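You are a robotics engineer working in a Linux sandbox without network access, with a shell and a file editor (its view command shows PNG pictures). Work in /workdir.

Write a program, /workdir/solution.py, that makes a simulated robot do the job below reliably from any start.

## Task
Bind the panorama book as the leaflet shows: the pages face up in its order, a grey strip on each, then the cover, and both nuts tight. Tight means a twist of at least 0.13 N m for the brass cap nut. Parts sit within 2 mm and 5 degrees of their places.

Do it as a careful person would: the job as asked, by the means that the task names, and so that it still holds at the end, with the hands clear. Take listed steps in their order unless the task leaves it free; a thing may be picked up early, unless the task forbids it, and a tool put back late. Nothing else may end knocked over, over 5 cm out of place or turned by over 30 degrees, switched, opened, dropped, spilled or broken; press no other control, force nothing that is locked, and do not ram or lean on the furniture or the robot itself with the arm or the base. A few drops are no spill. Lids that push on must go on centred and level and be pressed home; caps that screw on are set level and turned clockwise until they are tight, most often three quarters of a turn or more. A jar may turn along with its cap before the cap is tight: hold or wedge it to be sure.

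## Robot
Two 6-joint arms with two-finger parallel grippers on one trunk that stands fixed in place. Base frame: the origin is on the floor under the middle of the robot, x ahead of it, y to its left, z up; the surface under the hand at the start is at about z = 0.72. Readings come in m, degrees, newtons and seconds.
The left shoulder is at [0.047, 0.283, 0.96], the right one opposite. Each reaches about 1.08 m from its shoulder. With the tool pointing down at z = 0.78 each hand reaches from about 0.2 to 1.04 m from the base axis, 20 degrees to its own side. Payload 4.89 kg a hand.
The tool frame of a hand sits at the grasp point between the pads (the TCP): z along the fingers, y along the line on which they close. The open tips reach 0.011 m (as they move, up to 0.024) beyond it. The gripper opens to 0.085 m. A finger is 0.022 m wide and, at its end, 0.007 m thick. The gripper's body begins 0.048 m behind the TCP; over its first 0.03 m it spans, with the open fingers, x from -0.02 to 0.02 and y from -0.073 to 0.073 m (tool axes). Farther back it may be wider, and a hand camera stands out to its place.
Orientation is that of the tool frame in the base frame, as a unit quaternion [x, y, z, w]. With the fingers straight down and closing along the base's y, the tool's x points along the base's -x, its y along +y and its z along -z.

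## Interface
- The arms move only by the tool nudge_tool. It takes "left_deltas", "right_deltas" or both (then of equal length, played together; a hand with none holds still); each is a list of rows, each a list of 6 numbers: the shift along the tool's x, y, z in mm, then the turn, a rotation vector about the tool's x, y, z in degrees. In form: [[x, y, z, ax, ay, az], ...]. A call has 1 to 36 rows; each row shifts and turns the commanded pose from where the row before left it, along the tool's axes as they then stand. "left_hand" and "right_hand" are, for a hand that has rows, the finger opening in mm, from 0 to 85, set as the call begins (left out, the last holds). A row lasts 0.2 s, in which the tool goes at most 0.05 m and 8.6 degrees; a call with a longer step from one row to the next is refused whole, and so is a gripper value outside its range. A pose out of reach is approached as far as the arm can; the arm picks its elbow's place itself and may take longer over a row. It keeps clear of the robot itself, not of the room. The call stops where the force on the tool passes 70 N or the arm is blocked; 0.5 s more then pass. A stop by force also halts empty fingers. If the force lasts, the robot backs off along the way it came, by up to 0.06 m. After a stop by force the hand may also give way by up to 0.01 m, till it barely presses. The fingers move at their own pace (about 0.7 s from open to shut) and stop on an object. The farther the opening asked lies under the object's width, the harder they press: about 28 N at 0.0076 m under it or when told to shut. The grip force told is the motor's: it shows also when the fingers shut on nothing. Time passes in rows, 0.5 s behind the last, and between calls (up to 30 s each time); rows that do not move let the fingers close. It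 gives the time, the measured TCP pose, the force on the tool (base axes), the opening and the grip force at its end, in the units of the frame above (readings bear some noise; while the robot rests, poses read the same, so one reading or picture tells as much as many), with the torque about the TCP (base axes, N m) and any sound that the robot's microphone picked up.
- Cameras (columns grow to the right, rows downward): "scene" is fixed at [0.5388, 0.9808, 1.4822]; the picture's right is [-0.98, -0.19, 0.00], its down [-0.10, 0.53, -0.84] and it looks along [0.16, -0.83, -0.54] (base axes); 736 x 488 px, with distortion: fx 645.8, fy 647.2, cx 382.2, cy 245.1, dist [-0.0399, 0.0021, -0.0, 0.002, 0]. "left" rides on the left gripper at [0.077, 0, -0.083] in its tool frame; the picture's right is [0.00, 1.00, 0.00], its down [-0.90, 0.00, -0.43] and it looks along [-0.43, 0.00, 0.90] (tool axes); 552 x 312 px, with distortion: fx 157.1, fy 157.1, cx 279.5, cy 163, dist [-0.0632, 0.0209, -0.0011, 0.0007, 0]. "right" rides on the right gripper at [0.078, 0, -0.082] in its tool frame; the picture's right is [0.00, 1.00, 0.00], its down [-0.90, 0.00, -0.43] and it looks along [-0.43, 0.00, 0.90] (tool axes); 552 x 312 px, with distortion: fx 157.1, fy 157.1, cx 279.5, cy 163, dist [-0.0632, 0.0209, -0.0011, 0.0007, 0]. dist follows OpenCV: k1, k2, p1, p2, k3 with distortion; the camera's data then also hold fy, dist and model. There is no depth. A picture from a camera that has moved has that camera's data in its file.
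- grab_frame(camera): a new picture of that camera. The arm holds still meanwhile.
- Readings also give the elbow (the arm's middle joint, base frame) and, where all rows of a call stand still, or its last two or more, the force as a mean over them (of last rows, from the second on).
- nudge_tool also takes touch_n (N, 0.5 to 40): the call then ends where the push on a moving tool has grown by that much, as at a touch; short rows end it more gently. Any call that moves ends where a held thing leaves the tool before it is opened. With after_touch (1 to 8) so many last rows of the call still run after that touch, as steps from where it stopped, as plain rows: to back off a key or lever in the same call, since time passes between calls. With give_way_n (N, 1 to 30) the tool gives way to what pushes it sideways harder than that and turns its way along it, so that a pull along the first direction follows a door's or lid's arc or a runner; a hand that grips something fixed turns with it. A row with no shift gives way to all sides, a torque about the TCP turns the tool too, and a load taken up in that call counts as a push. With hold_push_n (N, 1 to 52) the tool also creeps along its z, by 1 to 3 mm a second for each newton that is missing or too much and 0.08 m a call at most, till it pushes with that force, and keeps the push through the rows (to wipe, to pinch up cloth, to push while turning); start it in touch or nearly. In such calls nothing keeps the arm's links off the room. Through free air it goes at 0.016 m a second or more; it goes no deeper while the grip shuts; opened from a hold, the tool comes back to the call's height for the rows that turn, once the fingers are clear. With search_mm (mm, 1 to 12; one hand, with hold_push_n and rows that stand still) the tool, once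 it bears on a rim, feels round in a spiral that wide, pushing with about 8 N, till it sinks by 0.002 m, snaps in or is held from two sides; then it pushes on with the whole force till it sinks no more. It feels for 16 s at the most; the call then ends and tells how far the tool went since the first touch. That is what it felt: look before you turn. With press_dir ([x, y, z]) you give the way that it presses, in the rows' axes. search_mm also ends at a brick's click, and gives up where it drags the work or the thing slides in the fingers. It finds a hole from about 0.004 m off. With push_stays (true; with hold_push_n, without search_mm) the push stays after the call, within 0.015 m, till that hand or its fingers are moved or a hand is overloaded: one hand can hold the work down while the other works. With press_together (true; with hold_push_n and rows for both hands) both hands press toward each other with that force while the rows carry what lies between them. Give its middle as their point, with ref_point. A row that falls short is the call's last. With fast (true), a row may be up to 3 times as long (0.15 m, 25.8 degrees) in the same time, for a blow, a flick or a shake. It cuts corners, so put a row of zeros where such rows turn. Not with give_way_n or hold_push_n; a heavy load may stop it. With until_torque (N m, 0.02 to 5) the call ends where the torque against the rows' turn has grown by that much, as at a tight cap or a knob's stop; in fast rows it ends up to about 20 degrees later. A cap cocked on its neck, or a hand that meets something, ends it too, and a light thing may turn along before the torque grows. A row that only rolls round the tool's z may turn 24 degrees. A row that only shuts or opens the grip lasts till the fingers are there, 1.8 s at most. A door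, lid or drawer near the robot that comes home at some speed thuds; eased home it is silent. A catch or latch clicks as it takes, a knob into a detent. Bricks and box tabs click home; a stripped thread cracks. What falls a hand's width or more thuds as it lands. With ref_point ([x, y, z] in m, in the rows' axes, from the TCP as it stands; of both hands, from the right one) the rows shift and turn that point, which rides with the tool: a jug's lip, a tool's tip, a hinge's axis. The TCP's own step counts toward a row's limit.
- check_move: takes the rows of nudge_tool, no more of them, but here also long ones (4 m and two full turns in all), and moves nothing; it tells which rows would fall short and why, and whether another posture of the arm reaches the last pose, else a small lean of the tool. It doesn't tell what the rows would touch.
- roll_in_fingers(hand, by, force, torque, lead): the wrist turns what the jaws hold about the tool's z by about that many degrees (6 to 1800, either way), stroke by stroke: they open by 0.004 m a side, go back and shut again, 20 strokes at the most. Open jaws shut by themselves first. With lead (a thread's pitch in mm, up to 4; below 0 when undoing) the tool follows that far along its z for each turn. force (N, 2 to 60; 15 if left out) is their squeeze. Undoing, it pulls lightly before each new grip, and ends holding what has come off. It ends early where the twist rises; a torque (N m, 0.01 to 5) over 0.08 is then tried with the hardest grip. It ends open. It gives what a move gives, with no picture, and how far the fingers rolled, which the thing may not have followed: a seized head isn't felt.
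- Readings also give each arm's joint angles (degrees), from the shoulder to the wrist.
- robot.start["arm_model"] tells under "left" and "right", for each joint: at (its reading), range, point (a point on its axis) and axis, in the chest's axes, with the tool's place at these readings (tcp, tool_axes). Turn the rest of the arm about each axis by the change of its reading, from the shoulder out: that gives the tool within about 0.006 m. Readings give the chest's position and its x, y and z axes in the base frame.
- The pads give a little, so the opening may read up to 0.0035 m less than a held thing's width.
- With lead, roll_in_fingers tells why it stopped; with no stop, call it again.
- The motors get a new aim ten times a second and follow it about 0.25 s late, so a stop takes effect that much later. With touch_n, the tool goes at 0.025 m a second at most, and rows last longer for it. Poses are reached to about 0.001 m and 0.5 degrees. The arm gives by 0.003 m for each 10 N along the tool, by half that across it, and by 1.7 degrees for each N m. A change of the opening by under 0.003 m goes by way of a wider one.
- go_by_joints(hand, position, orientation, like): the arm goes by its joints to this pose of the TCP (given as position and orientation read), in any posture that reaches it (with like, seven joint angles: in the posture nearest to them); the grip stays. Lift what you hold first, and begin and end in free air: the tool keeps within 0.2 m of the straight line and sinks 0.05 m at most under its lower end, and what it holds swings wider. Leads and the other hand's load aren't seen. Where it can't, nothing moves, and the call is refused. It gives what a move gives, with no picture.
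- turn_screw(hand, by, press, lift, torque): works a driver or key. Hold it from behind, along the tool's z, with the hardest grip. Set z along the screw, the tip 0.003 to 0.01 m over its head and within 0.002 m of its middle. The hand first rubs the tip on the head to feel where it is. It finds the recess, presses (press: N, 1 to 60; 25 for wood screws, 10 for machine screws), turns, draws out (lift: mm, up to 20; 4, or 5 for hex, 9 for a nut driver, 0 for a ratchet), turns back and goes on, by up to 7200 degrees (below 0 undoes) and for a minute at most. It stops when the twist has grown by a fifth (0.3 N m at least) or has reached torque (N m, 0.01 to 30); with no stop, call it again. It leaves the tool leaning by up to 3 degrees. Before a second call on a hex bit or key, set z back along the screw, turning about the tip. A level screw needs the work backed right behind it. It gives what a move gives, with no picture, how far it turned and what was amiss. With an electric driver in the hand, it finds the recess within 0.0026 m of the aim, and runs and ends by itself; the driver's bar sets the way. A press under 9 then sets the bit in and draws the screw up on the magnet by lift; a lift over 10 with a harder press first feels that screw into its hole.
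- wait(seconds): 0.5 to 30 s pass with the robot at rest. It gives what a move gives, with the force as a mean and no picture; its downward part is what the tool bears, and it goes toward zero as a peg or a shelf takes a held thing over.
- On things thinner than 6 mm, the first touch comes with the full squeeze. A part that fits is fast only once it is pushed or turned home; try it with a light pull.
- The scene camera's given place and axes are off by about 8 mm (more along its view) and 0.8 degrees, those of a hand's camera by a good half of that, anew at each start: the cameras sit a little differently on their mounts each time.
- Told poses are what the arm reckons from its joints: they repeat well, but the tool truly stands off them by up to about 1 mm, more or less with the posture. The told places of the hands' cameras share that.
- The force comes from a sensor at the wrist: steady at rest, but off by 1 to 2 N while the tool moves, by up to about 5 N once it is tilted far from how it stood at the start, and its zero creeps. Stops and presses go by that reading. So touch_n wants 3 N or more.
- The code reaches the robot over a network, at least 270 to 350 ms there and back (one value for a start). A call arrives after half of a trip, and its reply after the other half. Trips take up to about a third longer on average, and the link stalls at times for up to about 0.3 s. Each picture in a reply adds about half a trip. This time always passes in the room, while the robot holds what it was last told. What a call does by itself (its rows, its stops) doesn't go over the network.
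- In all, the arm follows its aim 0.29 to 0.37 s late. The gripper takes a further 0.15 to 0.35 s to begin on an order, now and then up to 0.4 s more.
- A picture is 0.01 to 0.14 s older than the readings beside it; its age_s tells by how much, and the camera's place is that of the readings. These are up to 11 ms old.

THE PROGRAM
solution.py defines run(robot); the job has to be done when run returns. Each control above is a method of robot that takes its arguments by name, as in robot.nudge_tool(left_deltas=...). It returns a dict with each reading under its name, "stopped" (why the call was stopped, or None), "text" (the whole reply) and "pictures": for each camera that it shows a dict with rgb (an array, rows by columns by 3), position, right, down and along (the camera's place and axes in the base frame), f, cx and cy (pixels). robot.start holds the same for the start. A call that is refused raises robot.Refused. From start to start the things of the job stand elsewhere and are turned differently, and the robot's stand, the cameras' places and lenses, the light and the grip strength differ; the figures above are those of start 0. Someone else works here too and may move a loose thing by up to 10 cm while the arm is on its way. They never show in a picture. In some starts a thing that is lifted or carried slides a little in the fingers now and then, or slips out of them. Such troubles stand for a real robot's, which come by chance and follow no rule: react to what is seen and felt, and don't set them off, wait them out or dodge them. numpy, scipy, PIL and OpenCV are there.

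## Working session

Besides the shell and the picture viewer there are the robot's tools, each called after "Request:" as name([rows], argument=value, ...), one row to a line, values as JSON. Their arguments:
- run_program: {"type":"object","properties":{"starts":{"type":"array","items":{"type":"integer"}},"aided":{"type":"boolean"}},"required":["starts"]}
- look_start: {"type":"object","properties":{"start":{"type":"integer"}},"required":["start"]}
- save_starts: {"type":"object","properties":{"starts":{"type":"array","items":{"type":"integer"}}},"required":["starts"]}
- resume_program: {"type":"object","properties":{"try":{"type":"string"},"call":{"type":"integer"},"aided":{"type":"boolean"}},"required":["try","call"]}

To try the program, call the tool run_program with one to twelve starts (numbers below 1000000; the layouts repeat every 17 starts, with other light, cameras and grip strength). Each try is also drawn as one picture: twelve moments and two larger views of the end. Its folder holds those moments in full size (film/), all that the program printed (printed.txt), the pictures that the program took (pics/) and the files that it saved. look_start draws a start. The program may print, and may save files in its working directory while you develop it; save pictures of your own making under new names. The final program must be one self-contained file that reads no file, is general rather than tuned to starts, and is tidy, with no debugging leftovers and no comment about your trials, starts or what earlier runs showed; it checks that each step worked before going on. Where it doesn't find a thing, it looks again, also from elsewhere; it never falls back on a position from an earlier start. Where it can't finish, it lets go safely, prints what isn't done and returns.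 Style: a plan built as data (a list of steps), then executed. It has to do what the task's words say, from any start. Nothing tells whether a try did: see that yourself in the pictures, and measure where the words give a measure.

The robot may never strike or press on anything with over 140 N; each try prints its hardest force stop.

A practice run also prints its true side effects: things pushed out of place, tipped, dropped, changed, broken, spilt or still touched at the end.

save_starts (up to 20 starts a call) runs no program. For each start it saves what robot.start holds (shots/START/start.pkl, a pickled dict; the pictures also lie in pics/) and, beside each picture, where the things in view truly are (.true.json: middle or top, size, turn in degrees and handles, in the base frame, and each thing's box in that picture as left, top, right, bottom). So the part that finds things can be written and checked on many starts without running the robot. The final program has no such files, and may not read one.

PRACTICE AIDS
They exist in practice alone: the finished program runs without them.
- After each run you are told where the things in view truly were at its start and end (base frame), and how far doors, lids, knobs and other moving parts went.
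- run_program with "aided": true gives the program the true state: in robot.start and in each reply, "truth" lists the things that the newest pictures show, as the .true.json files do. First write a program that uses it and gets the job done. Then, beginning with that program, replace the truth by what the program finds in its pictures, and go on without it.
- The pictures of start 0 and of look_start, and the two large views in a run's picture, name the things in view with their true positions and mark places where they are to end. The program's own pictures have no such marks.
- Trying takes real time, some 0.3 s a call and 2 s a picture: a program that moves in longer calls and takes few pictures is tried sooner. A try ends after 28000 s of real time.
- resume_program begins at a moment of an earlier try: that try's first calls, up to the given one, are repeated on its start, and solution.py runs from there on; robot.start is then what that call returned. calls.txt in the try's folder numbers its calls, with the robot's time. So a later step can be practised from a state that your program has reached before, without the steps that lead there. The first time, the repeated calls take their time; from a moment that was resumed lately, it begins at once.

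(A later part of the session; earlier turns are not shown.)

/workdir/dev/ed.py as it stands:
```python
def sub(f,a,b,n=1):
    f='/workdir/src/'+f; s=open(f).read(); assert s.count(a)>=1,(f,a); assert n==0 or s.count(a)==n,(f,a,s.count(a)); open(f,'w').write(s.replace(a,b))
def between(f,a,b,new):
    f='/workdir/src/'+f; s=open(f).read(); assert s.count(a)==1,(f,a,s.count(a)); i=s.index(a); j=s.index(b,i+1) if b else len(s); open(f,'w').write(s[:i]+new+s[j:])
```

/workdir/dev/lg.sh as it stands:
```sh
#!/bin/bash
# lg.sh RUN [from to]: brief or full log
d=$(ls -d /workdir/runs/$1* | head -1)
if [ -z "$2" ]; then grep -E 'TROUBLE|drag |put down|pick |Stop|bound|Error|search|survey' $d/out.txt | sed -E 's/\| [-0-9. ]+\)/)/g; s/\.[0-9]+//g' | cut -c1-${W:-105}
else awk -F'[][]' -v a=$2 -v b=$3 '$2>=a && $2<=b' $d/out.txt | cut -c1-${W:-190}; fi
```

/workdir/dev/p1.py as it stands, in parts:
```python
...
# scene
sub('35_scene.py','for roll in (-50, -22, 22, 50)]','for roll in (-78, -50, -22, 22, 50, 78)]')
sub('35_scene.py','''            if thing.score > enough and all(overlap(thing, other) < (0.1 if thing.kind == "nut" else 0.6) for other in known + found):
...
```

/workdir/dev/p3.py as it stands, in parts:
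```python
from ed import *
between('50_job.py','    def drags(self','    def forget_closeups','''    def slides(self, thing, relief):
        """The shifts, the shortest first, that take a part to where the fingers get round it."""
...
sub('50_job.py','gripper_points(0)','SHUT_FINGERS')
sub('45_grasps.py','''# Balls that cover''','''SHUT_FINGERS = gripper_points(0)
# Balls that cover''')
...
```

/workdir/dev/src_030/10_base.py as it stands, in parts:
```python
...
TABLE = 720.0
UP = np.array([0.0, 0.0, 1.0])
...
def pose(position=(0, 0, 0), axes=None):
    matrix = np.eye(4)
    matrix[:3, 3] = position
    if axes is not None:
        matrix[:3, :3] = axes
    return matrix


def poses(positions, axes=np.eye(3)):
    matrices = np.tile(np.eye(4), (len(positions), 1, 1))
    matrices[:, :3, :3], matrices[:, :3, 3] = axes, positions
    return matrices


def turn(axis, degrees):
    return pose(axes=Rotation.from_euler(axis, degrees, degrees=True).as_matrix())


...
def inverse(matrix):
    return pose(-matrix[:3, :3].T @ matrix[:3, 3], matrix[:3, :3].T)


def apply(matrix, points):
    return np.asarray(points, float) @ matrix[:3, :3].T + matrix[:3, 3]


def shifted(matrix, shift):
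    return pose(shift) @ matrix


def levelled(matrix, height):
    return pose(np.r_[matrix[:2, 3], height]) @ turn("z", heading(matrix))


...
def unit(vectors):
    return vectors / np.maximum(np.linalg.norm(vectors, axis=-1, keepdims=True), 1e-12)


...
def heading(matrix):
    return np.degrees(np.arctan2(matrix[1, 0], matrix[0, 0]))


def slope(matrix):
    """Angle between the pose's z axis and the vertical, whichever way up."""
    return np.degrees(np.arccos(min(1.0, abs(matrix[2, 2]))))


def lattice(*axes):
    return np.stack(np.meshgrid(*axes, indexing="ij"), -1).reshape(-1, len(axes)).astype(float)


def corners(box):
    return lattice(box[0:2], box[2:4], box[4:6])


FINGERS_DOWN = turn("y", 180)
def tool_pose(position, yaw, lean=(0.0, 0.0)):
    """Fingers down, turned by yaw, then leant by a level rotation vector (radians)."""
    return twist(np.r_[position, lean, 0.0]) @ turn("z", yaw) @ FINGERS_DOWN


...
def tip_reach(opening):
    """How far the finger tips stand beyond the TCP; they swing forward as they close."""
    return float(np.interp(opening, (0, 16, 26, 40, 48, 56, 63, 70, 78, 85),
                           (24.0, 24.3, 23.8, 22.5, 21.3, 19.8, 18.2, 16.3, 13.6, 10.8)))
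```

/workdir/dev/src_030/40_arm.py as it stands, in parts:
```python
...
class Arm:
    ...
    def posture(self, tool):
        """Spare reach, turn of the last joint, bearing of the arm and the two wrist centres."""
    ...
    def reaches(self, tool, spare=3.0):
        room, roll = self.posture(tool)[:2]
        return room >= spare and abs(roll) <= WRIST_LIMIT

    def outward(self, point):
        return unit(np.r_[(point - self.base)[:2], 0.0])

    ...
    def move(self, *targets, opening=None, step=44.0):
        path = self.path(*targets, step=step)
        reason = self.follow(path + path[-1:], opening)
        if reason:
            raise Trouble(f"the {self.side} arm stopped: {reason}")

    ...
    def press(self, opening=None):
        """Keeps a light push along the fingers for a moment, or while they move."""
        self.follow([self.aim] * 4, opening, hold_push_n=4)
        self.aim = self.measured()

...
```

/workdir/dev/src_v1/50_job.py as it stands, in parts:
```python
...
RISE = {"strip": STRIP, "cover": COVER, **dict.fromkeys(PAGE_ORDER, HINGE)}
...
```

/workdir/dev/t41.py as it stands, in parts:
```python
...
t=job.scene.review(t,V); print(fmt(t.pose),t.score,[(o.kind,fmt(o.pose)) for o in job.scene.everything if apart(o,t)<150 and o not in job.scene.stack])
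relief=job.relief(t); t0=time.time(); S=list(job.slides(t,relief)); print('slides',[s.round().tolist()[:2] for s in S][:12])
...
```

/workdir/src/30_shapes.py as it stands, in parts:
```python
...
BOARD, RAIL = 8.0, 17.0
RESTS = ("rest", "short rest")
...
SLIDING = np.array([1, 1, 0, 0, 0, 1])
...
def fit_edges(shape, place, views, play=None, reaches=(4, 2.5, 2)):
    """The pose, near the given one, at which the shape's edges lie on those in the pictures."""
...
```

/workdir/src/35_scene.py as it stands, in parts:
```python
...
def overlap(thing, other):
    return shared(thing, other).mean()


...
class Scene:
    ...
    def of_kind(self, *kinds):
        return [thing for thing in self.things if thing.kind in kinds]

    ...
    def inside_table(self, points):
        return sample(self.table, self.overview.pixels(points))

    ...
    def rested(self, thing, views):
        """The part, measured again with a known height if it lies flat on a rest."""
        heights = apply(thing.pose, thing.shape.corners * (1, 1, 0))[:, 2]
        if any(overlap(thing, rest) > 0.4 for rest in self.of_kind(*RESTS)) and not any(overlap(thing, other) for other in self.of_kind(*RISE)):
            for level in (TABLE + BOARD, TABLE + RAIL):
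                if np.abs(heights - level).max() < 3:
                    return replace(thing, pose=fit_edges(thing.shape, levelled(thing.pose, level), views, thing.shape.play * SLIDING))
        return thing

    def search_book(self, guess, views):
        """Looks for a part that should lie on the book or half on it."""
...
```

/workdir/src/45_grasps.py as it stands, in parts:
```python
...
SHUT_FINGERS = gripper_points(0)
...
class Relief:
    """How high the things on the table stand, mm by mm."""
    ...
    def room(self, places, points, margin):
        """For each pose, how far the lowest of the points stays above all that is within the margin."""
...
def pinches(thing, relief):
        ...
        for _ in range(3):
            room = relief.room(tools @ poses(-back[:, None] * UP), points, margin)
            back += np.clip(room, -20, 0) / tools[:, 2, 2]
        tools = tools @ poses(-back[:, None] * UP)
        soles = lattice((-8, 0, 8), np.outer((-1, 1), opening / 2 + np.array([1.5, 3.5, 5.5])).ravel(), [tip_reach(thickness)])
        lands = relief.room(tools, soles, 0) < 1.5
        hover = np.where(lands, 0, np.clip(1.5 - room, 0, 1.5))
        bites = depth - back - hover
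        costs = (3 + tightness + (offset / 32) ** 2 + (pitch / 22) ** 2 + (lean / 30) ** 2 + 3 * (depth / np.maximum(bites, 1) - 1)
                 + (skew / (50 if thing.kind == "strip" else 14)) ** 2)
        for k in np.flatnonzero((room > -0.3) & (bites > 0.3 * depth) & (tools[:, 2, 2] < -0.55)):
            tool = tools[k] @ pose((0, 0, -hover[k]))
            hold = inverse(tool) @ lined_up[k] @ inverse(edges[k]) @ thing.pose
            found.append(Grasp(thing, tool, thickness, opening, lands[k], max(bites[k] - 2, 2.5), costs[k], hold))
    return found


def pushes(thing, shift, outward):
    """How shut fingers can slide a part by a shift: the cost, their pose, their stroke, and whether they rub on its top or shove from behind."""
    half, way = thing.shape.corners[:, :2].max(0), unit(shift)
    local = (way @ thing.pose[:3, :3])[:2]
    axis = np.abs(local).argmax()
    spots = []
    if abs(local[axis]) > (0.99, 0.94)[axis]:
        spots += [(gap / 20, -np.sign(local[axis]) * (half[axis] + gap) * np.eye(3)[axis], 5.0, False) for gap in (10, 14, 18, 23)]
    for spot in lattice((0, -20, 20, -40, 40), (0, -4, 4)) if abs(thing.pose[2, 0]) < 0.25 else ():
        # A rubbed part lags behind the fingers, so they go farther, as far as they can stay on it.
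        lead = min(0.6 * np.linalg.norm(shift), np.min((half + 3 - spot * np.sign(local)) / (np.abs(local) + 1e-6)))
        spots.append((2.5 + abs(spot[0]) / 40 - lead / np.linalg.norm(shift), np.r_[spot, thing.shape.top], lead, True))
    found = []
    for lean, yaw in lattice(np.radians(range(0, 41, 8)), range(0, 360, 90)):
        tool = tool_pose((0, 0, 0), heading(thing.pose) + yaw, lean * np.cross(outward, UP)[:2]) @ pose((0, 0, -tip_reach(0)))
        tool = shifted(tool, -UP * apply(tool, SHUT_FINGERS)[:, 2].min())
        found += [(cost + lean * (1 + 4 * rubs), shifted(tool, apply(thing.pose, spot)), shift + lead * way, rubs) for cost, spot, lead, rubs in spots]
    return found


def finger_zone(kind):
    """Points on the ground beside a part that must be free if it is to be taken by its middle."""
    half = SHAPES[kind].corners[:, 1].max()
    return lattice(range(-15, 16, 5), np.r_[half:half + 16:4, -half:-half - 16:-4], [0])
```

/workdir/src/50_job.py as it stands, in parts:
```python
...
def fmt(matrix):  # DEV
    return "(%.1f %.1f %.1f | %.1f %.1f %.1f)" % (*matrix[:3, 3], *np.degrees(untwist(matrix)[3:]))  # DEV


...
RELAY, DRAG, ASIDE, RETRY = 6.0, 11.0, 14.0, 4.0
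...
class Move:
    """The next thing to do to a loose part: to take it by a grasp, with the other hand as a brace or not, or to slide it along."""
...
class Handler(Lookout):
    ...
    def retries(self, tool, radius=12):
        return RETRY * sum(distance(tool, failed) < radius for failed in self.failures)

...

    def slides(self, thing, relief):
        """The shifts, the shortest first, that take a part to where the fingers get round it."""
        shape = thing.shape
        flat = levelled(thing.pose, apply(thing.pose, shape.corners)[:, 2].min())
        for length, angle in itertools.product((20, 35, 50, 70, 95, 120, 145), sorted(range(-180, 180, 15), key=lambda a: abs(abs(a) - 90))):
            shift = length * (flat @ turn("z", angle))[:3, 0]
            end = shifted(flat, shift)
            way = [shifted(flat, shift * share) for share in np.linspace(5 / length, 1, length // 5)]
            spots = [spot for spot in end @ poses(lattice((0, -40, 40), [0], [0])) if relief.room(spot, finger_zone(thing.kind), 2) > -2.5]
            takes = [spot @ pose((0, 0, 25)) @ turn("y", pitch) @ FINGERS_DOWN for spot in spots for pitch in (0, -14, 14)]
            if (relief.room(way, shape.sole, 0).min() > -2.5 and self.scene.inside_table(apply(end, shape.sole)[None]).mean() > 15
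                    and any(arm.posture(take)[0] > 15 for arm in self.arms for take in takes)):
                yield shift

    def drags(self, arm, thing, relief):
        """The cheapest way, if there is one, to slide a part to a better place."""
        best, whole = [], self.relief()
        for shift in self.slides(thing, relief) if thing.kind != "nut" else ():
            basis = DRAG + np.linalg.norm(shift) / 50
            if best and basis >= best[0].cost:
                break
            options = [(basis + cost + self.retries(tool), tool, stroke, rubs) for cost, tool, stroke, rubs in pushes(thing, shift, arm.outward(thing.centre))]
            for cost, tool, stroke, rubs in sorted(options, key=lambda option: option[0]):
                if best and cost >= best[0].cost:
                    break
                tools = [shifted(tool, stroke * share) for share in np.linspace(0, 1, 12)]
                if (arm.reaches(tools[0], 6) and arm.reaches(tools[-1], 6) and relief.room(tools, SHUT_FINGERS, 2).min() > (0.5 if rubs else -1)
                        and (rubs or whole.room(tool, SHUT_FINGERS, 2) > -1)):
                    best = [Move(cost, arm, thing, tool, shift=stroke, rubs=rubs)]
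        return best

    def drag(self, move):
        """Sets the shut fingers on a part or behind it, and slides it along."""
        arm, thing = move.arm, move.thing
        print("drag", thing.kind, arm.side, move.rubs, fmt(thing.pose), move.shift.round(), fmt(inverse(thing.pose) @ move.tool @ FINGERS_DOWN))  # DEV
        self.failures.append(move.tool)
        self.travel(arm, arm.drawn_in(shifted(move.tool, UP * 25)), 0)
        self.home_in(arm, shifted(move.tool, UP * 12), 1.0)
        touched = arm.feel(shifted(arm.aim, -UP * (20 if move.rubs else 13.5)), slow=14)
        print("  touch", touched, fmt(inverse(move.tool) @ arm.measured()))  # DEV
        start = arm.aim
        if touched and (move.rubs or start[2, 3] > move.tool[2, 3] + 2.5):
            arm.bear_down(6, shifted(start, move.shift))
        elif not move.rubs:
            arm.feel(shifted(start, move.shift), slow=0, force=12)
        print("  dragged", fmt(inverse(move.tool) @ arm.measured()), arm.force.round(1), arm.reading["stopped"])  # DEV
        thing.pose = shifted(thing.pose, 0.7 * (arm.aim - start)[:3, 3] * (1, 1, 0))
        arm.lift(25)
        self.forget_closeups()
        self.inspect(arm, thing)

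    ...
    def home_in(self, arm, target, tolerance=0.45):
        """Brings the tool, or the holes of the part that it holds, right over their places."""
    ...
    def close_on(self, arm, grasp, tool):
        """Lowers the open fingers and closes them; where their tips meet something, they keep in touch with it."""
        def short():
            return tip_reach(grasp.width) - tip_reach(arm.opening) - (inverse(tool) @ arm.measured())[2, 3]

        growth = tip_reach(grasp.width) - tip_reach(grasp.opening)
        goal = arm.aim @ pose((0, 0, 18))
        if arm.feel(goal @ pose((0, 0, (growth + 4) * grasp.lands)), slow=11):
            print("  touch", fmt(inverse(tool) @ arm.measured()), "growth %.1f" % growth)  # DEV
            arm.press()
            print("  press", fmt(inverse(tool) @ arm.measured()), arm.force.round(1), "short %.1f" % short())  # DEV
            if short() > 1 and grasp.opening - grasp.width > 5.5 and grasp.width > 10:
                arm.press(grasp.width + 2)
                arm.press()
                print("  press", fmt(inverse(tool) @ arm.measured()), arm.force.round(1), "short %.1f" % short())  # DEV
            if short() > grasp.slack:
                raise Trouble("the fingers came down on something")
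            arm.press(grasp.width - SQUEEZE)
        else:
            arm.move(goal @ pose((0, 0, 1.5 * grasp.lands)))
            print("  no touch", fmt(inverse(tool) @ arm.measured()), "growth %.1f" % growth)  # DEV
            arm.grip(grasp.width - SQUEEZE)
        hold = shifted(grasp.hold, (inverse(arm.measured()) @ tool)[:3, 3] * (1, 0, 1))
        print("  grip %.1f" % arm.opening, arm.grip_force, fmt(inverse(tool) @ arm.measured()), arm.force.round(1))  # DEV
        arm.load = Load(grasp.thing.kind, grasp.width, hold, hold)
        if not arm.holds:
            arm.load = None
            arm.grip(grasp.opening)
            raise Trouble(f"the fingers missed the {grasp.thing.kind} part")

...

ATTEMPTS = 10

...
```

```bash
cd /workdir/dev; cat > p4.py <<'EOF'
from ed import *
between('45_grasps.py','def pushes(','def finger_zone','''def shut_fingers(yaw, leans):
    """Poses of the shut hand with its lowest point at the origin, for each lean and each quarter turn, and their leans."""
    tools = np.array([tool_pose((0, 0, 0), yaw + quarter, lean[:2]) @ pose((0, 0, -tip_reach(0))) for lean in leans for quarter in range(0, 360, 90)])
    tools[:, 2, 3] -= (tools[:, 2, :3] @ SHUT_FINGERS.T).min(1) + tools[:, 2, 3]
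    return tools, np.repeat(np.linalg.norm(leans, axis=1), 4)


def pushes(thing, shift, outward):
    """How shut fingers can slide a part by a shift: costs, poses, stroke, and whether they rub on its top or shove from behind."""
    half, way = thing.shape.corners[:, :2].max(0), unit(shift)
    local, across, leans = (way @ thing.pose[:3, :3])[:2], np.cross(way, UP), np.radians(range(0, 41, 8))
    axis = np.abs(local).argmax()
    if abs(local[axis]) > (0.99, 0.94)[axis]:
        tools, lean = shut_fingers(heading(thing.pose), [angle * pivot for angle in leans for pivot in (np.cross(outward, UP), way, -way)])
        for gap, aside in lattice((10, 14, 18, 23), (0, -2, 2, -4, 4)):
            spot = apply(thing.pose, -np.sign(local[axis]) * (half[axis] + gap) * np.eye(3)[axis]) + aside * across
            yield gap / 20 + abs(aside) / 4 + lean, shifted(tools, spot), shift + (gap - 8) * way, False
    if abs(thing.pose[2, 0]) < 0.25:
        tools, lean = shut_fingers(heading(thing.pose), np.outer(leans, np.cross(outward, UP)))
        for spot in lattice((0, -20, 20, -40, 40), (0, -4, 4)):
            # A rubbed part lags behind the fingers, so they go farther, as far as they can stay on it.
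            lead = min(0.6 * np.linalg.norm(shift), np.min((half + 3 - spot * np.sign(local)) / (np.abs(local) + 1e-6)))
            yield (5 + abs(spot[0]) / 40 - lead / np.linalg.norm(shift) + slope(thing.pose) / 8 + 5 * lean,
                   shifted(tools, apply(thing.pose, np.r_[spot, thing.shape.top])), shift + lead * way, True)


''')
between('50_job.py','    def slides(','    def drag(self','''    def slides(self, thing, relief):
        """The shifts, the shortest first, that take a part to where the fingers get round it. Walls may guide it a little."""
        shape = thing.shape
        flat = levelled(thing.pose, apply(thing.pose, shape.corners)[:, 2].min())
        keel = shape.sole * (1, 1 - 3 / shape.corners[:, 1].max(), 1)
        angles = sorted([*range(-180, 180, 15), -177, -3, 3, 177], key=lambda angle: abs(abs(angle) - 90))
        for length, angle in itertools.product(range(20, 156, 15), angles):
            shift = length * (flat @ turn("z", angle))[:3, 0]
            end = shifted(flat, shift)
            way = poses(np.linspace(5 * unit(shift), shift, length // 5)) @ thing.pose
            spots = [spot for spot in end @ poses(lattice((0, -40, 40, -55, 55), [0], [0])) if relief.room(spot, finger_zone(thing.kind), 2) > -2.5]
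            takes = (spot @ pose((0, 0, 25)) @ turn("y", pitch) @ FINGERS_DOWN for spot in spots for pitch in (0, -14, 14))
            if (relief.room(way, keel, 0).min() > -2.5 and self.scene.inside_table(apply(end, shape.sole)[None]).mean() > 15
                    and any(arm.posture(take)[0] > 15 for take in takes for arm in self.arms)):
                yield shift

    def drags(self, arm, thing, relief):
        """The cheapest way, if there is one, to slide a part to a better place."""
        best, whole = Move(np.inf, arm, thing, None), self.relief()
        for shift in self.slides(thing, relief) if thing.kind != "nut" else ():
            basis = DRAG + np.linalg.norm(shift) / 50
            if basis >= best.cost:
                break
            for costs, tools, stroke, rubs in pushes(thing, shift, arm.outward(thing.centre)):
                costs = costs + basis + self.retries(tools[0]) + self.retries(tools[0], 60) / 2
                keep = (costs < best.cost) & (rubs or whole.room(tools, SHUT_FINGERS, 1) > -1)
                ways = poses(np.linspace(0 * stroke, stroke, 16)) @ tools[keep, None]
                clear = [relief.room(ways, SHUT_FINGERS, margin).min(1) > (0.5 if rubs else -1) for margin in (0, 2)]
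                for cost, way in sorted(zip((costs[keep] + 3 * ~clear[1])[clear[0]], ways[clear[0]]), key=lambda option: option[0]):
                    if cost < best.cost and arm.reaches(way[0], 6) and arm.reaches(way[-1], 6):
                        best = Move(cost, arm, thing, way[0], shift=stroke, rubs=rubs)
        return [best] if best.cost < np.inf else []

''')
sub('50_job.py','self.home_in(arm, shifted(move.tool, UP * 12), 1.0)','self.home_in(arm, shifted(move.tool, UP * 12), 0.7)')
sub('45_grasps.py','''costs = (3 + tightness + (offset / 32) ** 2 + (pitch / 22) ** 2 + (lean / 30) ** 2 + 3 * (depth''','''costs = (3 + 3 * tightness + (offset / 32) ** 2 + (pitch / 22) ** 2 + (lean / 30) ** 2 + 8 * (depth''')
EOF
python3 p4.py; python3 t41.py 030_start57:599 '(793,-55)'; python3 t41.py 030_start57:445 '(781,-55)';  python3 t41.py 030_start54:353 '(666,6)' ; python3 t41.py 030_start39:423 '(797,-158)'; python3 t41.py 030_start39:302 '(1006,-68)';  python3 t41.py 030_start39:215 '(662,-221)'; python3 t41.py 030_start57:339 '(621,-99)'
```

```text
(792.8 -55.0 720.0 | 0.0 0.0 88.3) 0.8830828008437974 [('nut', '(900.5 0.5 720.0 | 0.0 0.0 0.0)'), ('short rest', '(704.7 -51.8 720.0 | 0.0 0.0 0.6)'), ('strip', '(792.8 -55.0 720.0 | 0.0 0.0 88.3)'), ('book', '(840.5 -49.3 740.7 | -0.0 -0.0 -90.0)')]
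slides [[-2.0, 95.0], [3.0, 95.0], [-3.0, 110.0], [3.0, 110.0]]
right 18.2 ('rub', array([  4., 152.,   0.])) (0.0 -0.0 8.2 | -21.2 -11.3 -0.0)
left 19.3 ('rub', array([ -4., 152.,   0.])) (-0.0 0.0 8.3 | -20.5 12.5 -0.0)
1.2s
(780.5 -55.0 727.2 | 46.2 46.7 81.5) 0.5591807607669181 [('nut', '(900.5 0.5 720.0 | 0.0 0.0 0.0)'), ('short rest', '(704.7 -51.8 720.0 | 0.0 0.0 0.6)'), ('strip', '(780.5 -55.0 727.2 | 46.2 46.7 81.5)'), ('book', '(840.5 -49.3 740.7 | -0.0 -0.0 -90.0)')]
slides [[21.0, -77.0], [4.0, 95.0], [-1.0, 95.0], [5.0, 110.0], [-1.0, 110.0]]
right 13.0 ('shove', array([ 4., 97.,  0.])) (-80.0 1.6 0.9 | -49.0 -54.1 -76.9)
left 14.2 ('shove', array([  4., 101.,   0.])) (-84.0 -0.0 -0.0 | -46.4 46.3 81.1)
right 21.4 grasp w4/14 (30.0 1.0 2.1 | -59.5 -0.0 0.0)
left 22.5 grasp w4/14 (30.0 1.0 2.1 | -59.5 -0.0 0.0)
0.8s
(666.1 5.5 726.2 | 0.7 2.0 86.6) 0.8777296634805704 [('short rest', '(697.9 -0.7 720.0 | 0.0 0.0 -0.1)'), ('strip', '(666.1 5.5 726.2 | 0.7 2.0 86.6)')]
slides []
left 5.2 grasp w16/19 (0.0 0.0 2.8 | 0.0 -0.0 -0.0)
right 6.2 grasp w16/19 (0.0 0.0 2.8 | 0.0 -0.0 -0.0)
0.3s
(797.4 -158.5 733.7 | -35.5 -35.3 85.0) 0.7853466261738463 [('nut', '(863.1 -71.2 720.0 | 0.0 0.0 0.0)'), ('short rest', '(747.4 -199.1 720.0 | 0.0 0.0 0.2)'), ('strip', '(797.4 -158.5 733.7 | -35.5 -35.3 85.0)'), ('book', '(889.2 -199.5 740.4 | 0.0 0.0 -89.9)')]
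slides [[-35.0, -0.0], [-34.0, 9.0], [-34.0, -9.0], [-30.0, 17.0], [-30.0, -18.0], [-25.0, 25.0], [-25.0, -25.0], [-50.0, -0.0], [-48.0, 13.0], [-48.0, -13.0], [-43.0, 25.0], [-43.0, -25.0]]
right 11.5 ('shove', array([-3., 52.,  0.])) (-80.0 -2.5 2.5 | 27.7 19.7 -89.8)
left 12.8 ('shove', array([-3., 52.,  0.])) (-80.0 -2.6 2.5 | 32.9 -18.5 90.9)
right 28.3 grasp w4/18 (-10.0 -1.5 3.3 | 45.2 -0.0 -0.0)
left 30.9 grasp w4/18 (30.0 -1.6 3.4 | 45.2 -0.0 -0.0)
0.9s
(662.7 -221.2 720.0 | 0.0 0.0 88.8) 0.9059661035675766 [('strip', '(798.0 -158.5 732.5 | -30.3 -30.3 86.3)'), ('short rest', '(747.4 -199.1 720.0 | 0.0 0.0 0.2)'), ('strip', '(662.7 -221.2 720.0 | 0.0 0.0 88.8)')]
slides [[-17.0, 10.0], [-18.0, -10.0], [-14.0, 14.0], [-14.0, -14.0], [-17.0, 31.0], [-18.0, -30.0], [-14.0, -48.0], [-16.0, 63.0], [-18.0, -62.0], [2.0, -65.0], [-5.0, -65.0], [-1.0, -65.0]]
right 11.6 ('shove', array([ -5., -67.,   0.])) (80.0 0.0 5.2 | -11.5 -24.0 -88.6)
left 13.3 ('shove', array([  2., -67.,   0.])) (80.0 0.0 6.0 | -26.4 23.7 87.4)
1.0s
(621.5 -99.0 720.0 | 0.0 0.0 91.0) 0.8681381988431179 [('purple', '(659.2 29.3 736.5 | 10.0 -0.4 176.1)'), ('short rest', '(704.7 -51.8 720.0 | 0.0 0.0 0.6)'), ('strip', '(621.5 -99.0 720.0 | 0.0 0.0 91.0)')]
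slides [[-20.0, -0.0], [-19.0, 5.0], [-19.0, -6.0], [-17.0, 10.0], [-17.0, -10.0], [-14.0, 14.0], [-14.0, -14.0], [-25.0, 24.0], [-24.0, -25.0], [-18.0, 30.0]]
right 14.3 ('rub', array([-22.,  21.,   0.])) (0.0 4.0 3.5 | 0.0 -0.0 0.0)
left 15.6 ('rub', array([-22.,  21.,   0.])) (0.0 4.0 3.5 | 0.0 -0.0 0.0)
1.2sTraceback (most recent call last):
  File "/workdir/dev/t41.py", line 6, in <module>
    t=job.scene.review(t,V); print(fmt(t.pose),t.score,[(o.kind,fmt(o.pose)) for o in job.scene.everything if apart(o,t)<150 and o not in job.scene.stack])
                                       ^^^^^^
AttributeError: 'NoneType' object has no attribute 'pose'
```

```bash
cd /workdir/dev; python3 rl.py truth 030_start54 353 464 | grep -o "('strip', 6[^)]*)"; ./lg.sh 030_start39 285 312; cat > t42.py <<'EOF'
exec(open('t41.py').read().split('relief=job')[0])
relief=job.relief(t); arm=job.arms[0]
for shift in job.slides(t,relief):
    R=[]
    for costs,tools,stroke,rubs in pushes(t,shift,arm.outward(t.centre)):
        if rubs: continue
        for up in (0,1.5):
            ways=poses(np.linspace(0*stroke,stroke,16)+UP*up)@tools[:,None]; r=relief.room(ways,SHUT_FINGERS,0).min(1); k=r.argmax(); R.append((round(float(r[k]),1),up,fmt(inverse(t.pose)@tools[k]@pose((0,0,24))@FINGERS_DOWN)))
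    print(shift.round(),sorted(R)[::-1][:3])
EOF
python3 t42.py 030_start57:599 '(793,-55)'
```

```text
('strip', 666, 5, 730, -93, 0)
('strip', 670, 0, 730, -93, 0)
[290]   seat [0.8 0.  0.8] 0.92
[290] == step thread strip
[290]   moves [('str', -158, 'r', 'd', 14.0), ('str', -68, 'r', 'd', 14.0), ('str', -68, 'r', 'd', 17.4), ('str', -158, 'r', 'g', 17.7)]
[294] inspect r strip [ 796. -159.  734.] -> [([796.1, -158.7, 734.3], 45, 0.81)]
[294]   moves [('str', -72, 'r', 'g', 4.6), ('str', -68, 'r', 'd', 14.0), ('str', -72, 'l', 'd', 15.3), ('str', -158, 'r', 'g', 17.2)]
[298] inspect r strip [991. -72. 739.] -> [([1006.4, -68.3, 721.8], 0, 0.91)]
[298]   moves [('str', -354, 'r', 'g', 9.4), ('str', -68, 'r', 'd', 16.4), ('str', -158, 'r', 'g', 17.2), ('str', -158, 'l', 'g', 19.2)]
[302] inspect r strip [ 997. -355.  739.] -> []
[302]   moves [('str', -68, 'r', 'd', 16.4), ('str', -158, 'r', 'g', 17.2), ('str', -158, 'l', 'g', 19.2)]
[302] drag strip right True (1006.4 -68.3 720.0 | 0.0 0.0 80.5) [ -51. -111.    0.] (-4.9 12.5 30.8 | -25.7 7.0 88.6)
[304]     home [[0.3, -0.0, 13.8]]
[306]     home [[0.5, 0.5, -0.2]]
[307]   touch True (-1.1 -1.1 3.5 | -0.2 -0.1 0.0)
[309]   dragged (-26.6 110.3 -30.1 | 0.1 0.1 -0.1) [0.6 5.  6.7] None
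(792.8 -55.0 720.0 | 0.0 0.0 88.3) 0.8830828008437974 [('nut', '(900.5 0.5 720.0 | 0.0 0.0 0.0)'), ('short rest', '(704.7 -51.8 720.0 | 0.0 0.0 0.6)'), ('strip', '(792.8 -55.0 720.0 | 0.0 0.0 88.3)'), ('book', '(840.5 -49.3 740.7 | -0.0 -0.0 -90.0)')]
[-2. 95.  0.] [(0.2, 1.5, '(-79.8 -4.0 6.0 | -26.4 23.7 87.4)'), (-0.5, 1.5, '(-87.8 -4.0 7.3 | -32.9 29.6 86.0)'), (-0.5, 1.5, '(-83.8 -4.0 6.9 | -33.9 10.3 87.4)')]
[ 3. 95.  0.] [(1.5, 1.5, '(-80.0 -4.0 2.9 | -24.0 -0.0 -0.0)'), (0.0, 0, '(-80.0 -4.0 2.9 | -24.0 -0.0 -0.0)'), (-0.1, 1.5, '(-93.0 -4.0 6.1 | -28.2 -15.1 0.0)')]
[ -3. 110.   0.] [(-0.5, 1.5, '(-83.8 -4.0 6.9 | -33.9 10.3 87.4)'), (-0.5, 1.5, '(-79.8 -4.0 6.9 | -33.9 10.3 87.4)'), (-0.6, 1.5, '(-92.8 -4.0 2.1 | -16.0 -0.8 -0.0)')]
[  3. 110.   0.] [(-0.1, 1.5, '(-93.0 -4.0 6.1 | -28.2 -15.1 0.0)'), (-0.1, 1.5, '(-88.0 -4.0 6.1 | -28.2 -15.1 0.0)'), (-0.1, 1.5, '(-84.0 -4.0 6.1 | -28.2 -15.1 0.0)')]
```

```bash
cd /workdir/dev; cat > p4.py <<'EOF'
from ed import *
sub('50_job.py','best, whole = Move(np.inf, arm, thing, None), self.relief()','best, itself = Move(np.inf, arm, thing, None), Relief([thing])')
sub('50_job.py','(rubs or whole.room(tools, SHUT_FINGERS, 1) > -1)','(rubs or itself.room(tools, SHUT_FINGERS, 2) > -1)')
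between('35_scene.py','''        heights = apply(thing.pose, thing.shape.corners''','''        return thing

    def search_book''','''        on_rest = any(overlap(thing, rest) > 0.4 for rest in self.of_kind(*RESTS))
        if on_rest and slope(thing.pose) < 3 and not any(overlap(thing, other) for other in self.of_kind(*RISE)):
            for level in (TABLE + BOARD, TABLE + RAIL):
                if abs(thing.pose[2, 3] - level) < 3 and np.ptp(apply(thing.pose, thing.shape.sole)[:, 2]) < 6:
                    return replace(thing, pose=fit_edges(thing.shape, levelled(thing.pose, level), views, thing.shape.play * SLIDING))
''')
EOF
python3 p4.py; python3 t41.py 030_start57:599 '(793,-55)' | tail -3; python3 t41.py 030_start54:353 '(666,6)' 1 ; python3 t41.py 030_start39:298 '(1006,-68)'; python3 rl.py show 030_start54 351 353 358 359 360 361 >/dev/null; cp ../v/a.png ../v/b.png; python3 t41.py 030_start54:353 '(666,6)' 1 >/dev/null; ./lg.sh 030_start54 353 364
```

```text
left 17.6 ('shove', array([  3., 105.,   0.])) (-88.0 -2.0 4.8 | -20.5 12.5 -0.0)
right 18.2 ('rub', array([  4., 152.,   0.])) (0.0 -0.0 8.2 | -21.2 -11.3 -0.0)
1.8s
(666.3 5.8 728.0 | 0.0 0.0 86.8) 0.8777296634805704 [('short rest', '(697.9 -0.7 720.0 | 0.0 0.0 -0.1)'), ('strip', '(666.3 5.8 728.0 | 0.0 0.0 86.8)')]
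slides [[20.0, -1.0], [19.0, -6.0], [20.0, 4.0], [17.0, -11.0], [18.0, 9.0], [13.0, -15.0], [15.0, 13.0], [9.0, -18.0], [11.0, 17.0], [4.0, -20.0], [6.0, 19.0], [2.0, 20.0]]
left 1.4 grasp w16/19 (5.0 -0.0 1.8 | -0.0 8.0 0.0)
right 2.4 grasp w16/19 (5.0 -0.0 1.8 | -0.0 8.0 0.0)
0.4s
(1006.4 -68.3 720.0 | 0.0 0.0 80.5) 0.9119994728922337 [('nut', '(863.1 -71.2 720.0 | 0.0 0.0 0.0)'), ('strip', '(1006.4 -68.3 720.0 | 0.0 0.0 80.5)')]
slides [[-47.0, -18.0], [-64.0, 11.0], [-59.0, 27.0], [-41.0, -50.0], [-51.0, -62.0], [-33.0, -73.0], [-39.0, -86.0], [-46.0, -100.0], [-52.0, -114.0], [-27.0, -122.0], [-30.0, -137.0], [-23.0, -138.0]]
right 12.5 ('shove', array([-66.,  11.,   0.])) (0.0 -18.0 6.2 | -24.7 43.0 173.0)
left 21.4 ('rub', array([-63., -24.,   0.])) (40.0 -4.0 10.1 | -38.1 12.2 -0.0)
2.2s
[353] inspect l strip [666.   6. 728.] -> [([666.2, 5.6, 727.9], 2, 0.88)]
[353]   moves [('str', 5, 'l', 'g', 5.2), ('str', 5, 'r', 'g', 6.2)]
[353] pick strip left (666.1 5.5 726.2 | 0.7 2.0 86.6) 0.88 cost 6.6 w 16/19 True (0.0 -0.0 26.8 | 0.0 -0.0 -0.0)
[355]   last look (0.1 0.2 0.0 | 0.0 -0.0 -0.1) 1.00 0.88
[356]     home [[0.2, 0.5, 7.1]]
[358]     home [[0.3, 0.3, -0.2]]
[359]   touch (-0.3 0.2 -0.7 | -0.1 -0.1 -0.2) growth 0.1
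[360]   press (-0.3 -0.0 -0.6 | -0.3 -0.0 -0.3) [0.1 0.4 4.7] short 0.7
[361]   grip 10.0 0.0 (-0.1 0.0 -1.8 | -0.1 -0.1 -0.2) [ 0.2 -0.2  2.7]
[362] TROUBLE the fingers missed the strip part
[363]   moves [('str', 5, 'l', 'g', 11.1), ('str', 5, 'r', 'g', 11.1)]
```

View /workdir/v/b.png

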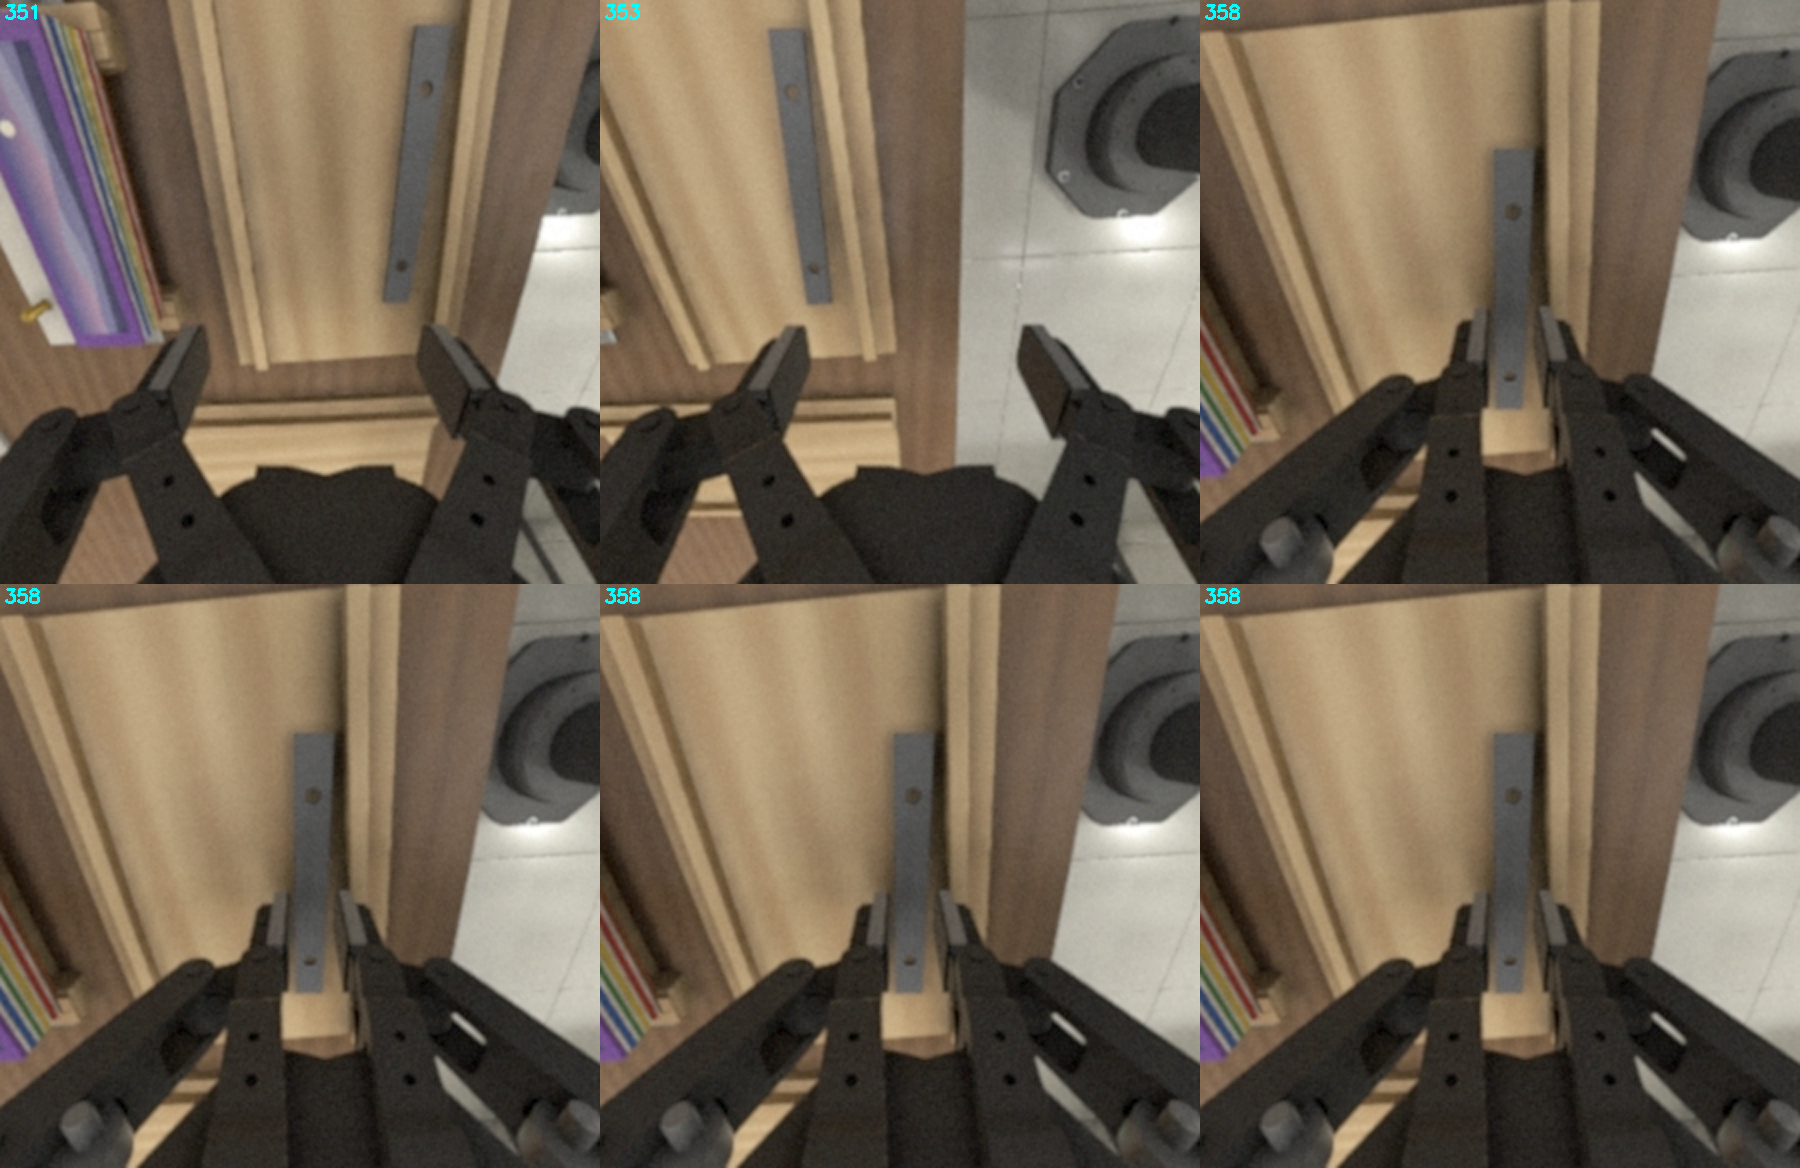

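```bash
cd /workdir/dev; cat > p4.py <<'EOF'
from ed import *
sub('50_job.py','''            if short() > 1 and grasp.opening - grasp.width > 5.5 and grasp.width > 10:
                arm.press(grasp.width + 2)
''','''            if grasp.width > 10 and (short() > 1 or grasp.opening - grasp.width < 7):
                # The back of a finger may rest on something: half closed, the fingers can go deeper.
                arm.press(min(grasp.width + 2, grasp.opening - 3.1))
''')
EOF
python3 p4.py; for r in 57 54 39; do grep "== step" ../runs/030_start$r/out.txt | tr '\n' ' '; echo; done;  python3 rl.py calls 030_start57 438 441;python3 rl.py calls 030_start57 455 459; python3 rl.py calls 030_start54 346 349; python3 rl.py calls 030_start39 287 290
```

```text
[0] == step survey [51] == step thread red [109] == step thread strip [139] == step thread yellow [166] == step thread strip [200] == step thread green [236] == step thread strip [265] == step thread blue [297] == step thread strip [408] == step thread purple [440] == step thread strip 
[0] == step survey [51] == step thread red [79] == step thread strip [131] == step thread yellow [158] == step thread strip [185] == step thread green [215] == step thread strip [262] == step thread blue [290] == step thread strip [323] == step thread purple [349] == step thread strip 
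[0] == step survey [43] == step thread red [103] == step thread strip [128] == step thread yellow [155] == step thread strip [182] == step thread green [207] == step thread strip [249] == step thread blue [290] == step thread strip [394] == step thread purple [419] == step thread strip [571] == step thread cover [620] == step screw 0 [670] == step screw 1 [744] == step tighten 1 [763] == step tighten 0 [782] == step tighten 1 [801] == step withdraw 
438 look left
439 nudge l 6 [  0.  110.    0.2   0.    0.    0. ] {'left_hand': 85.0} t920.2 [779.5   6.7 835.9] w85.1 g0 [0.5, -0.1, 1.9] 
440 look left
441 nudge l 18 [-236.   542.3 -209.6   -4.3    1.1   89.6] {} t926.5 [ 500.9  600.6 1019.6] w85.1 g0 [-0.1, 0.2, 1.7] 
455 nudge r 5 [  0.  -0. -30.   0.   0.   0.] {} t954.8 [780.7 -25.6 779.7] w14.1 g0 [1.1, -0.4, -0.9] 
456 nudge r 5 [-22.3  54.2 -24.2  -0.1  -0.1  -0.1] {'right_hand': 85.0} t958.0 [726.6  -3.8 803.9] w84.7 g0 [1.2, -0.4, 0.1] 
457 look right
458 nudge r 6 [   0.1 -109.8   -0.7    0.1    0.     0.1] {'right_hand': 85.0} t960.9 [836.8  -3.4 804.1] w84.7 g0 [0.8, -0.8, 0.5] 
459 look right
346 nudge l 28 [ -28.9   42.5  -30.5    1.7   -2.8 -180. ] {'left_hand': 85.0} t739.8 [889.8  55.4 842.5] w85.2 g0 [0.5, -0.3, 0.2] 
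347 look left
348 nudge l 6 [  0.1 110.2  -0.3   0.1  -0.1  -0. ] {'left_hand': 85.0} t742.5 [779.4  55.8 834.7] w85.2 g0 [0.9, -0.5, 0.0] 
349 look left
287 nudge r 6 [-61.1  54.6 -34.9  -0.7  -8.    0. ] {'right_hand': 85.0} t611.6 [ 944.3 -250.4  837.3] w85.2 g0 [-0.4, 0.2, 0.9] 
288 look right
289 nudge r 6 [  -0.2 -109.9   -0.1   -0.1   -0.1   -0. ] {'right_hand': 85.0} t614.4 [ 834.7 -250.   838.1] w85.2 g0 [0.0, 0.1, 0.8] 
290 look right
```

```bash
cd /workdir/dev; python3 mk.py 030_start57:441 030_start57:456 030_start54:350 030_start39:291 n=1; sed -i 's/^ATTEMPTS = 10/ATTEMPTS = 4/' ../solution.py
```

```text
(no output)
```

Request:
resume_program(try="030_start57", call=441, aided=true)

```text
start 57: the program ran to its end; ended at 1077 s after 60 calls; force stops 0; side effects: none; picture: runs/033_start57/film.png
truly, at the start (base frame, m): red album page middle [0.867, 0.28, 0.734], turned -92.0 degrees; spacer strip middle [0.66, 0.144, 0.738], turned -140.0 degrees; yellow album page middle [0.733, -0.282, 0.74], turned -91.0 degrees; spacer strip middle [0.867, 0.111, 0.726], turned -14.0 degrees; green album page middle [0.693, 0.272, 0.735], turned 180.0 degrees; spacer strip middle [0.621, -0.1, 0.722], turned 91.0 degrees; blue album page middle [0.809, -0.332, 0.739], turned -90.0 degrees; spacer strip middle [0.781, -0.056, 0.728], turned 91.0 degrees; purple album page middle [0.66, 0.029, 0.739], turned 176.0 degrees; spacer strip middle [0.705, -0.147, 0.739], turned 1.0 degrees; front album cover middle [0.623, -0.264, 0.739], turned -65.0 degrees; brass cap nut middle [0.933, 0.053, 0.726], turned -52.0 degrees; brass cap nut middle [0.902, -0.003, 0.726], turned 28.0 degrees; cover rest middle [0.733, -0.282, 0.728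], turned -91.0 degrees; strip rest middle [0.704, -0.053, 0.728], turned 1.0 degrees; page rest middle [0.737, 0.199, 0.728], turned -85.0 degrees
truly, at the end (base frame, m): red album page middle [0.84, -0.049, 0.744], turned -90.0 degrees; spacer strip middle [0.86, -0.049, 0.755], turned 90.0 degrees; yellow album page middle [0.839, -0.049, 0.749], turned -90.0 degrees; spacer strip middle [0.86, -0.049, 0.75], turned 90.0 degrees; green album page middle [0.84, -0.05, 0.755], turned -90.0 degrees; spacer strip middle [0.86, -0.049, 0.761], turned -90.0 degrees; blue album page middle [0.84, -0.05, 0.76], turned -90.0 degrees; spacer strip middle [0.86, -0.05, 0.767], turned -90.0 degrees; purple album page middle [0.84, -0.049, 0.766], turned -91.0 degrees; spacer strip middle [0.86, -0.05, 0.745], turned 90.0 degrees; front album cover middle [0.623, -0.264, 0.739], turned -65.0 degrees; brass cap nut middle [0.933, 0.053, 0.726], turned -52.0 degrees; brass cap nut middle [0.902, -0.003, 0.726], turned 28.0 degrees; back album cover middle [0.84, -0.05, 0.757], turned -90.0 degrees; strip rest middle [0.703, -0.05, 0.728], turned 1.0 degrees; cover rest middle [0.733, -0.282, 0.728], turned -91.0 degrees
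.0]] [ 0.5 -1.1  0.4]
[54]   seated True 15.2 (0.4 -0.9 -10.8 | -0.0 0.2 0.4) [ 0.9 -1.5  0.5]
[60]   seat [0.5 0.1 0.6] 0.80
[60] The book is bound.
 real 160 cpu 16
```

Request:
resume_program(try="030_start57", call=456, aided=true)

```text
start 57: the program ran to its end; ended at 1073 s after 51 calls; force stops 0; side effects: none; picture: runs/034_start57/film.png
truly, at the start (base frame, m): red album page middle [0.867, 0.28, 0.734], turned -92.0 degrees; spacer strip middle [0.66, 0.144, 0.738], turned -140.0 degrees; yellow album page middle [0.733, -0.282, 0.74], turned -91.0 degrees; spacer strip middle [0.867, 0.111, 0.726], turned -14.0 degrees; green album page middle [0.693, 0.272, 0.735], turned 180.0 degrees; spacer strip middle [0.621, -0.1, 0.722], turned 91.0 degrees; blue album page middle [0.809, -0.332, 0.739], turned -90.0 degrees; spacer strip middle [0.781, -0.056, 0.728], turned 91.0 degrees; purple album page middle [0.66, 0.029, 0.739], turned 176.0 degrees; spacer strip middle [0.705, -0.147, 0.739], turned 1.0 degrees; front album cover middle [0.623, -0.264, 0.739], turned -65.0 degrees; brass cap nut middle [0.933, 0.053, 0.726], turned -52.0 degrees; brass cap nut middle [0.902, -0.003, 0.726], turned 28.0 degrees; cover rest middle [0.733, -0.282, 0.728], turned -91.0 degrees; strip rest middle [0.704, -0.053, 0.728], turned 1.0 degrees; page rest middle [0.737, 0.199, 0.728], turned -85.0 degrees
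truly, at the end (base frame, m): red album page middle [0.84, -0.05, 0.744], turned -90.0 degrees; spacer strip middle [0.86, -0.05, 0.756], turned 90.0 degrees; yellow album page middle [0.839, -0.05, 0.749], turned -90.0 degrees; green album page middle [0.84, -0.051, 0.755], turned -90.0 degrees; blue album page middle [0.84, -0.051, 0.76], turned -90.0 degrees; spacer strip middle [0.86, -0.051, 0.767], turned 90.0 degrees; purple album page middle [0.839, -0.05, 0.766], turned -90.0 degrees; front album cover middle [0.623, -0.264, 0.739], turned -65.0 degrees; brass cap nut middle [0.933, 0.053, 0.726], turned -52.0 degrees; brass cap nut middle [0.902, -0.003, 0.726], turned 28.0 degrees; back album cover middle [0.84, -0.051, 0.757], turned -90.0 degrees; strip rest middle [0.7, -0.054, 0.728], turned 1.0 degrees; page rest middle [0.737, 0.199, 0.728], turned -85.0 degrees; cover rest middle [0.733, -0.282, 0.728], turned -91.0 degrees; album leaflet middle [1.13, 0.001, 0.853], turned -99.0 degrees
ted False 14.7 (0.0 -0.3 -14.4 | 0.3 0.4 -0.0) [1.1 0.1 1.6]
[51]   seat [ 1.7 91.2  3.9] 0.65
[51]   seat [1.5 1.2 3.9] 0.65
[51] The book is bound.
 real 116 cpu 10
```

Request:
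resume_program(try="030_start54", call=350, aided=true)

```text
start 54: the program ran to its end; ended at 1046 s after 141 calls; force stops 0; side effects: none; picture: runs/035_start54/film.png
truly, at the start (base frame, m): red album page middle [0.866, 0.179, 0.74], turned 56.0 degrees; spacer strip middle [0.656, 0.003, 0.735], turned -100.0 degrees; yellow album page middle [0.714, -0.049, 0.736], turned -118.0 degrees; spacer strip middle [0.7, 0.122, 0.731], turned 171.0 degrees; green album page middle [0.662, 0.146, 0.74], turned -89.0 degrees; spacer strip middle [0.6, -0.04, 0.722], turned 89.0 degrees; blue album page middle [0.917, -0.083, 0.723], turned -91.0 degrees; spacer strip middle [0.605, 0.142, 0.722], turned 84.0 degrees; purple album page middle [0.745, 0.274, 0.738], turned -85.0 degrees; spacer strip middle [0.628, -0.165, 0.731], turned -117.0 degrees; front album cover middle [0.827, -0.331, 0.734], turned -96.0 degrees; brass cap nut middle [0.816, -0.101, 0.726], turned 12.0 degrees; brass cap nut middle [0.899, 0.04, 0.726], turned -138.0 degrees; page rest middle [0.755, 0.235, 0.728], turned -90.0 degrees; cover rest middle [0.755, -0.235, 0.728], turned -90.0 degrees; strip rest middle [0.698, 0.0, 0.728], turned 0.0 degrees
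truly, at the end (base frame, m): red album page middle [0.839, -0.001, 0.744], turned -90.0 degrees; spacer strip middle [0.666, 0.005, 0.73], turned -93.0 degrees; yellow album page middle [0.84, 0.0, 0.749], turned -91.0 degrees; green album page middle [0.84, 0.0, 0.755], turned -90.0 degrees; blue album page middle [0.84, 0.0, 0.76], turned -90.0 degrees; purple album page middle [0.84, 0.0, 0.766], turned -90.0 degrees; front album cover middle [0.827, -0.331, 0.734], turned -96.0 degrees; brass cap nut middle [0.816, -0.101, 0.726], turned 12.0 degrees; brass cap nut middle [0.894, 0.069, 0.726], turned -132.0 degrees
0)]
[140]   moves []
[140] TROUBLE found no strip part that can be taken
[141] Stopped: found no strip part that can be taken. Not done: thread strip
 real 255 cpu 21
```

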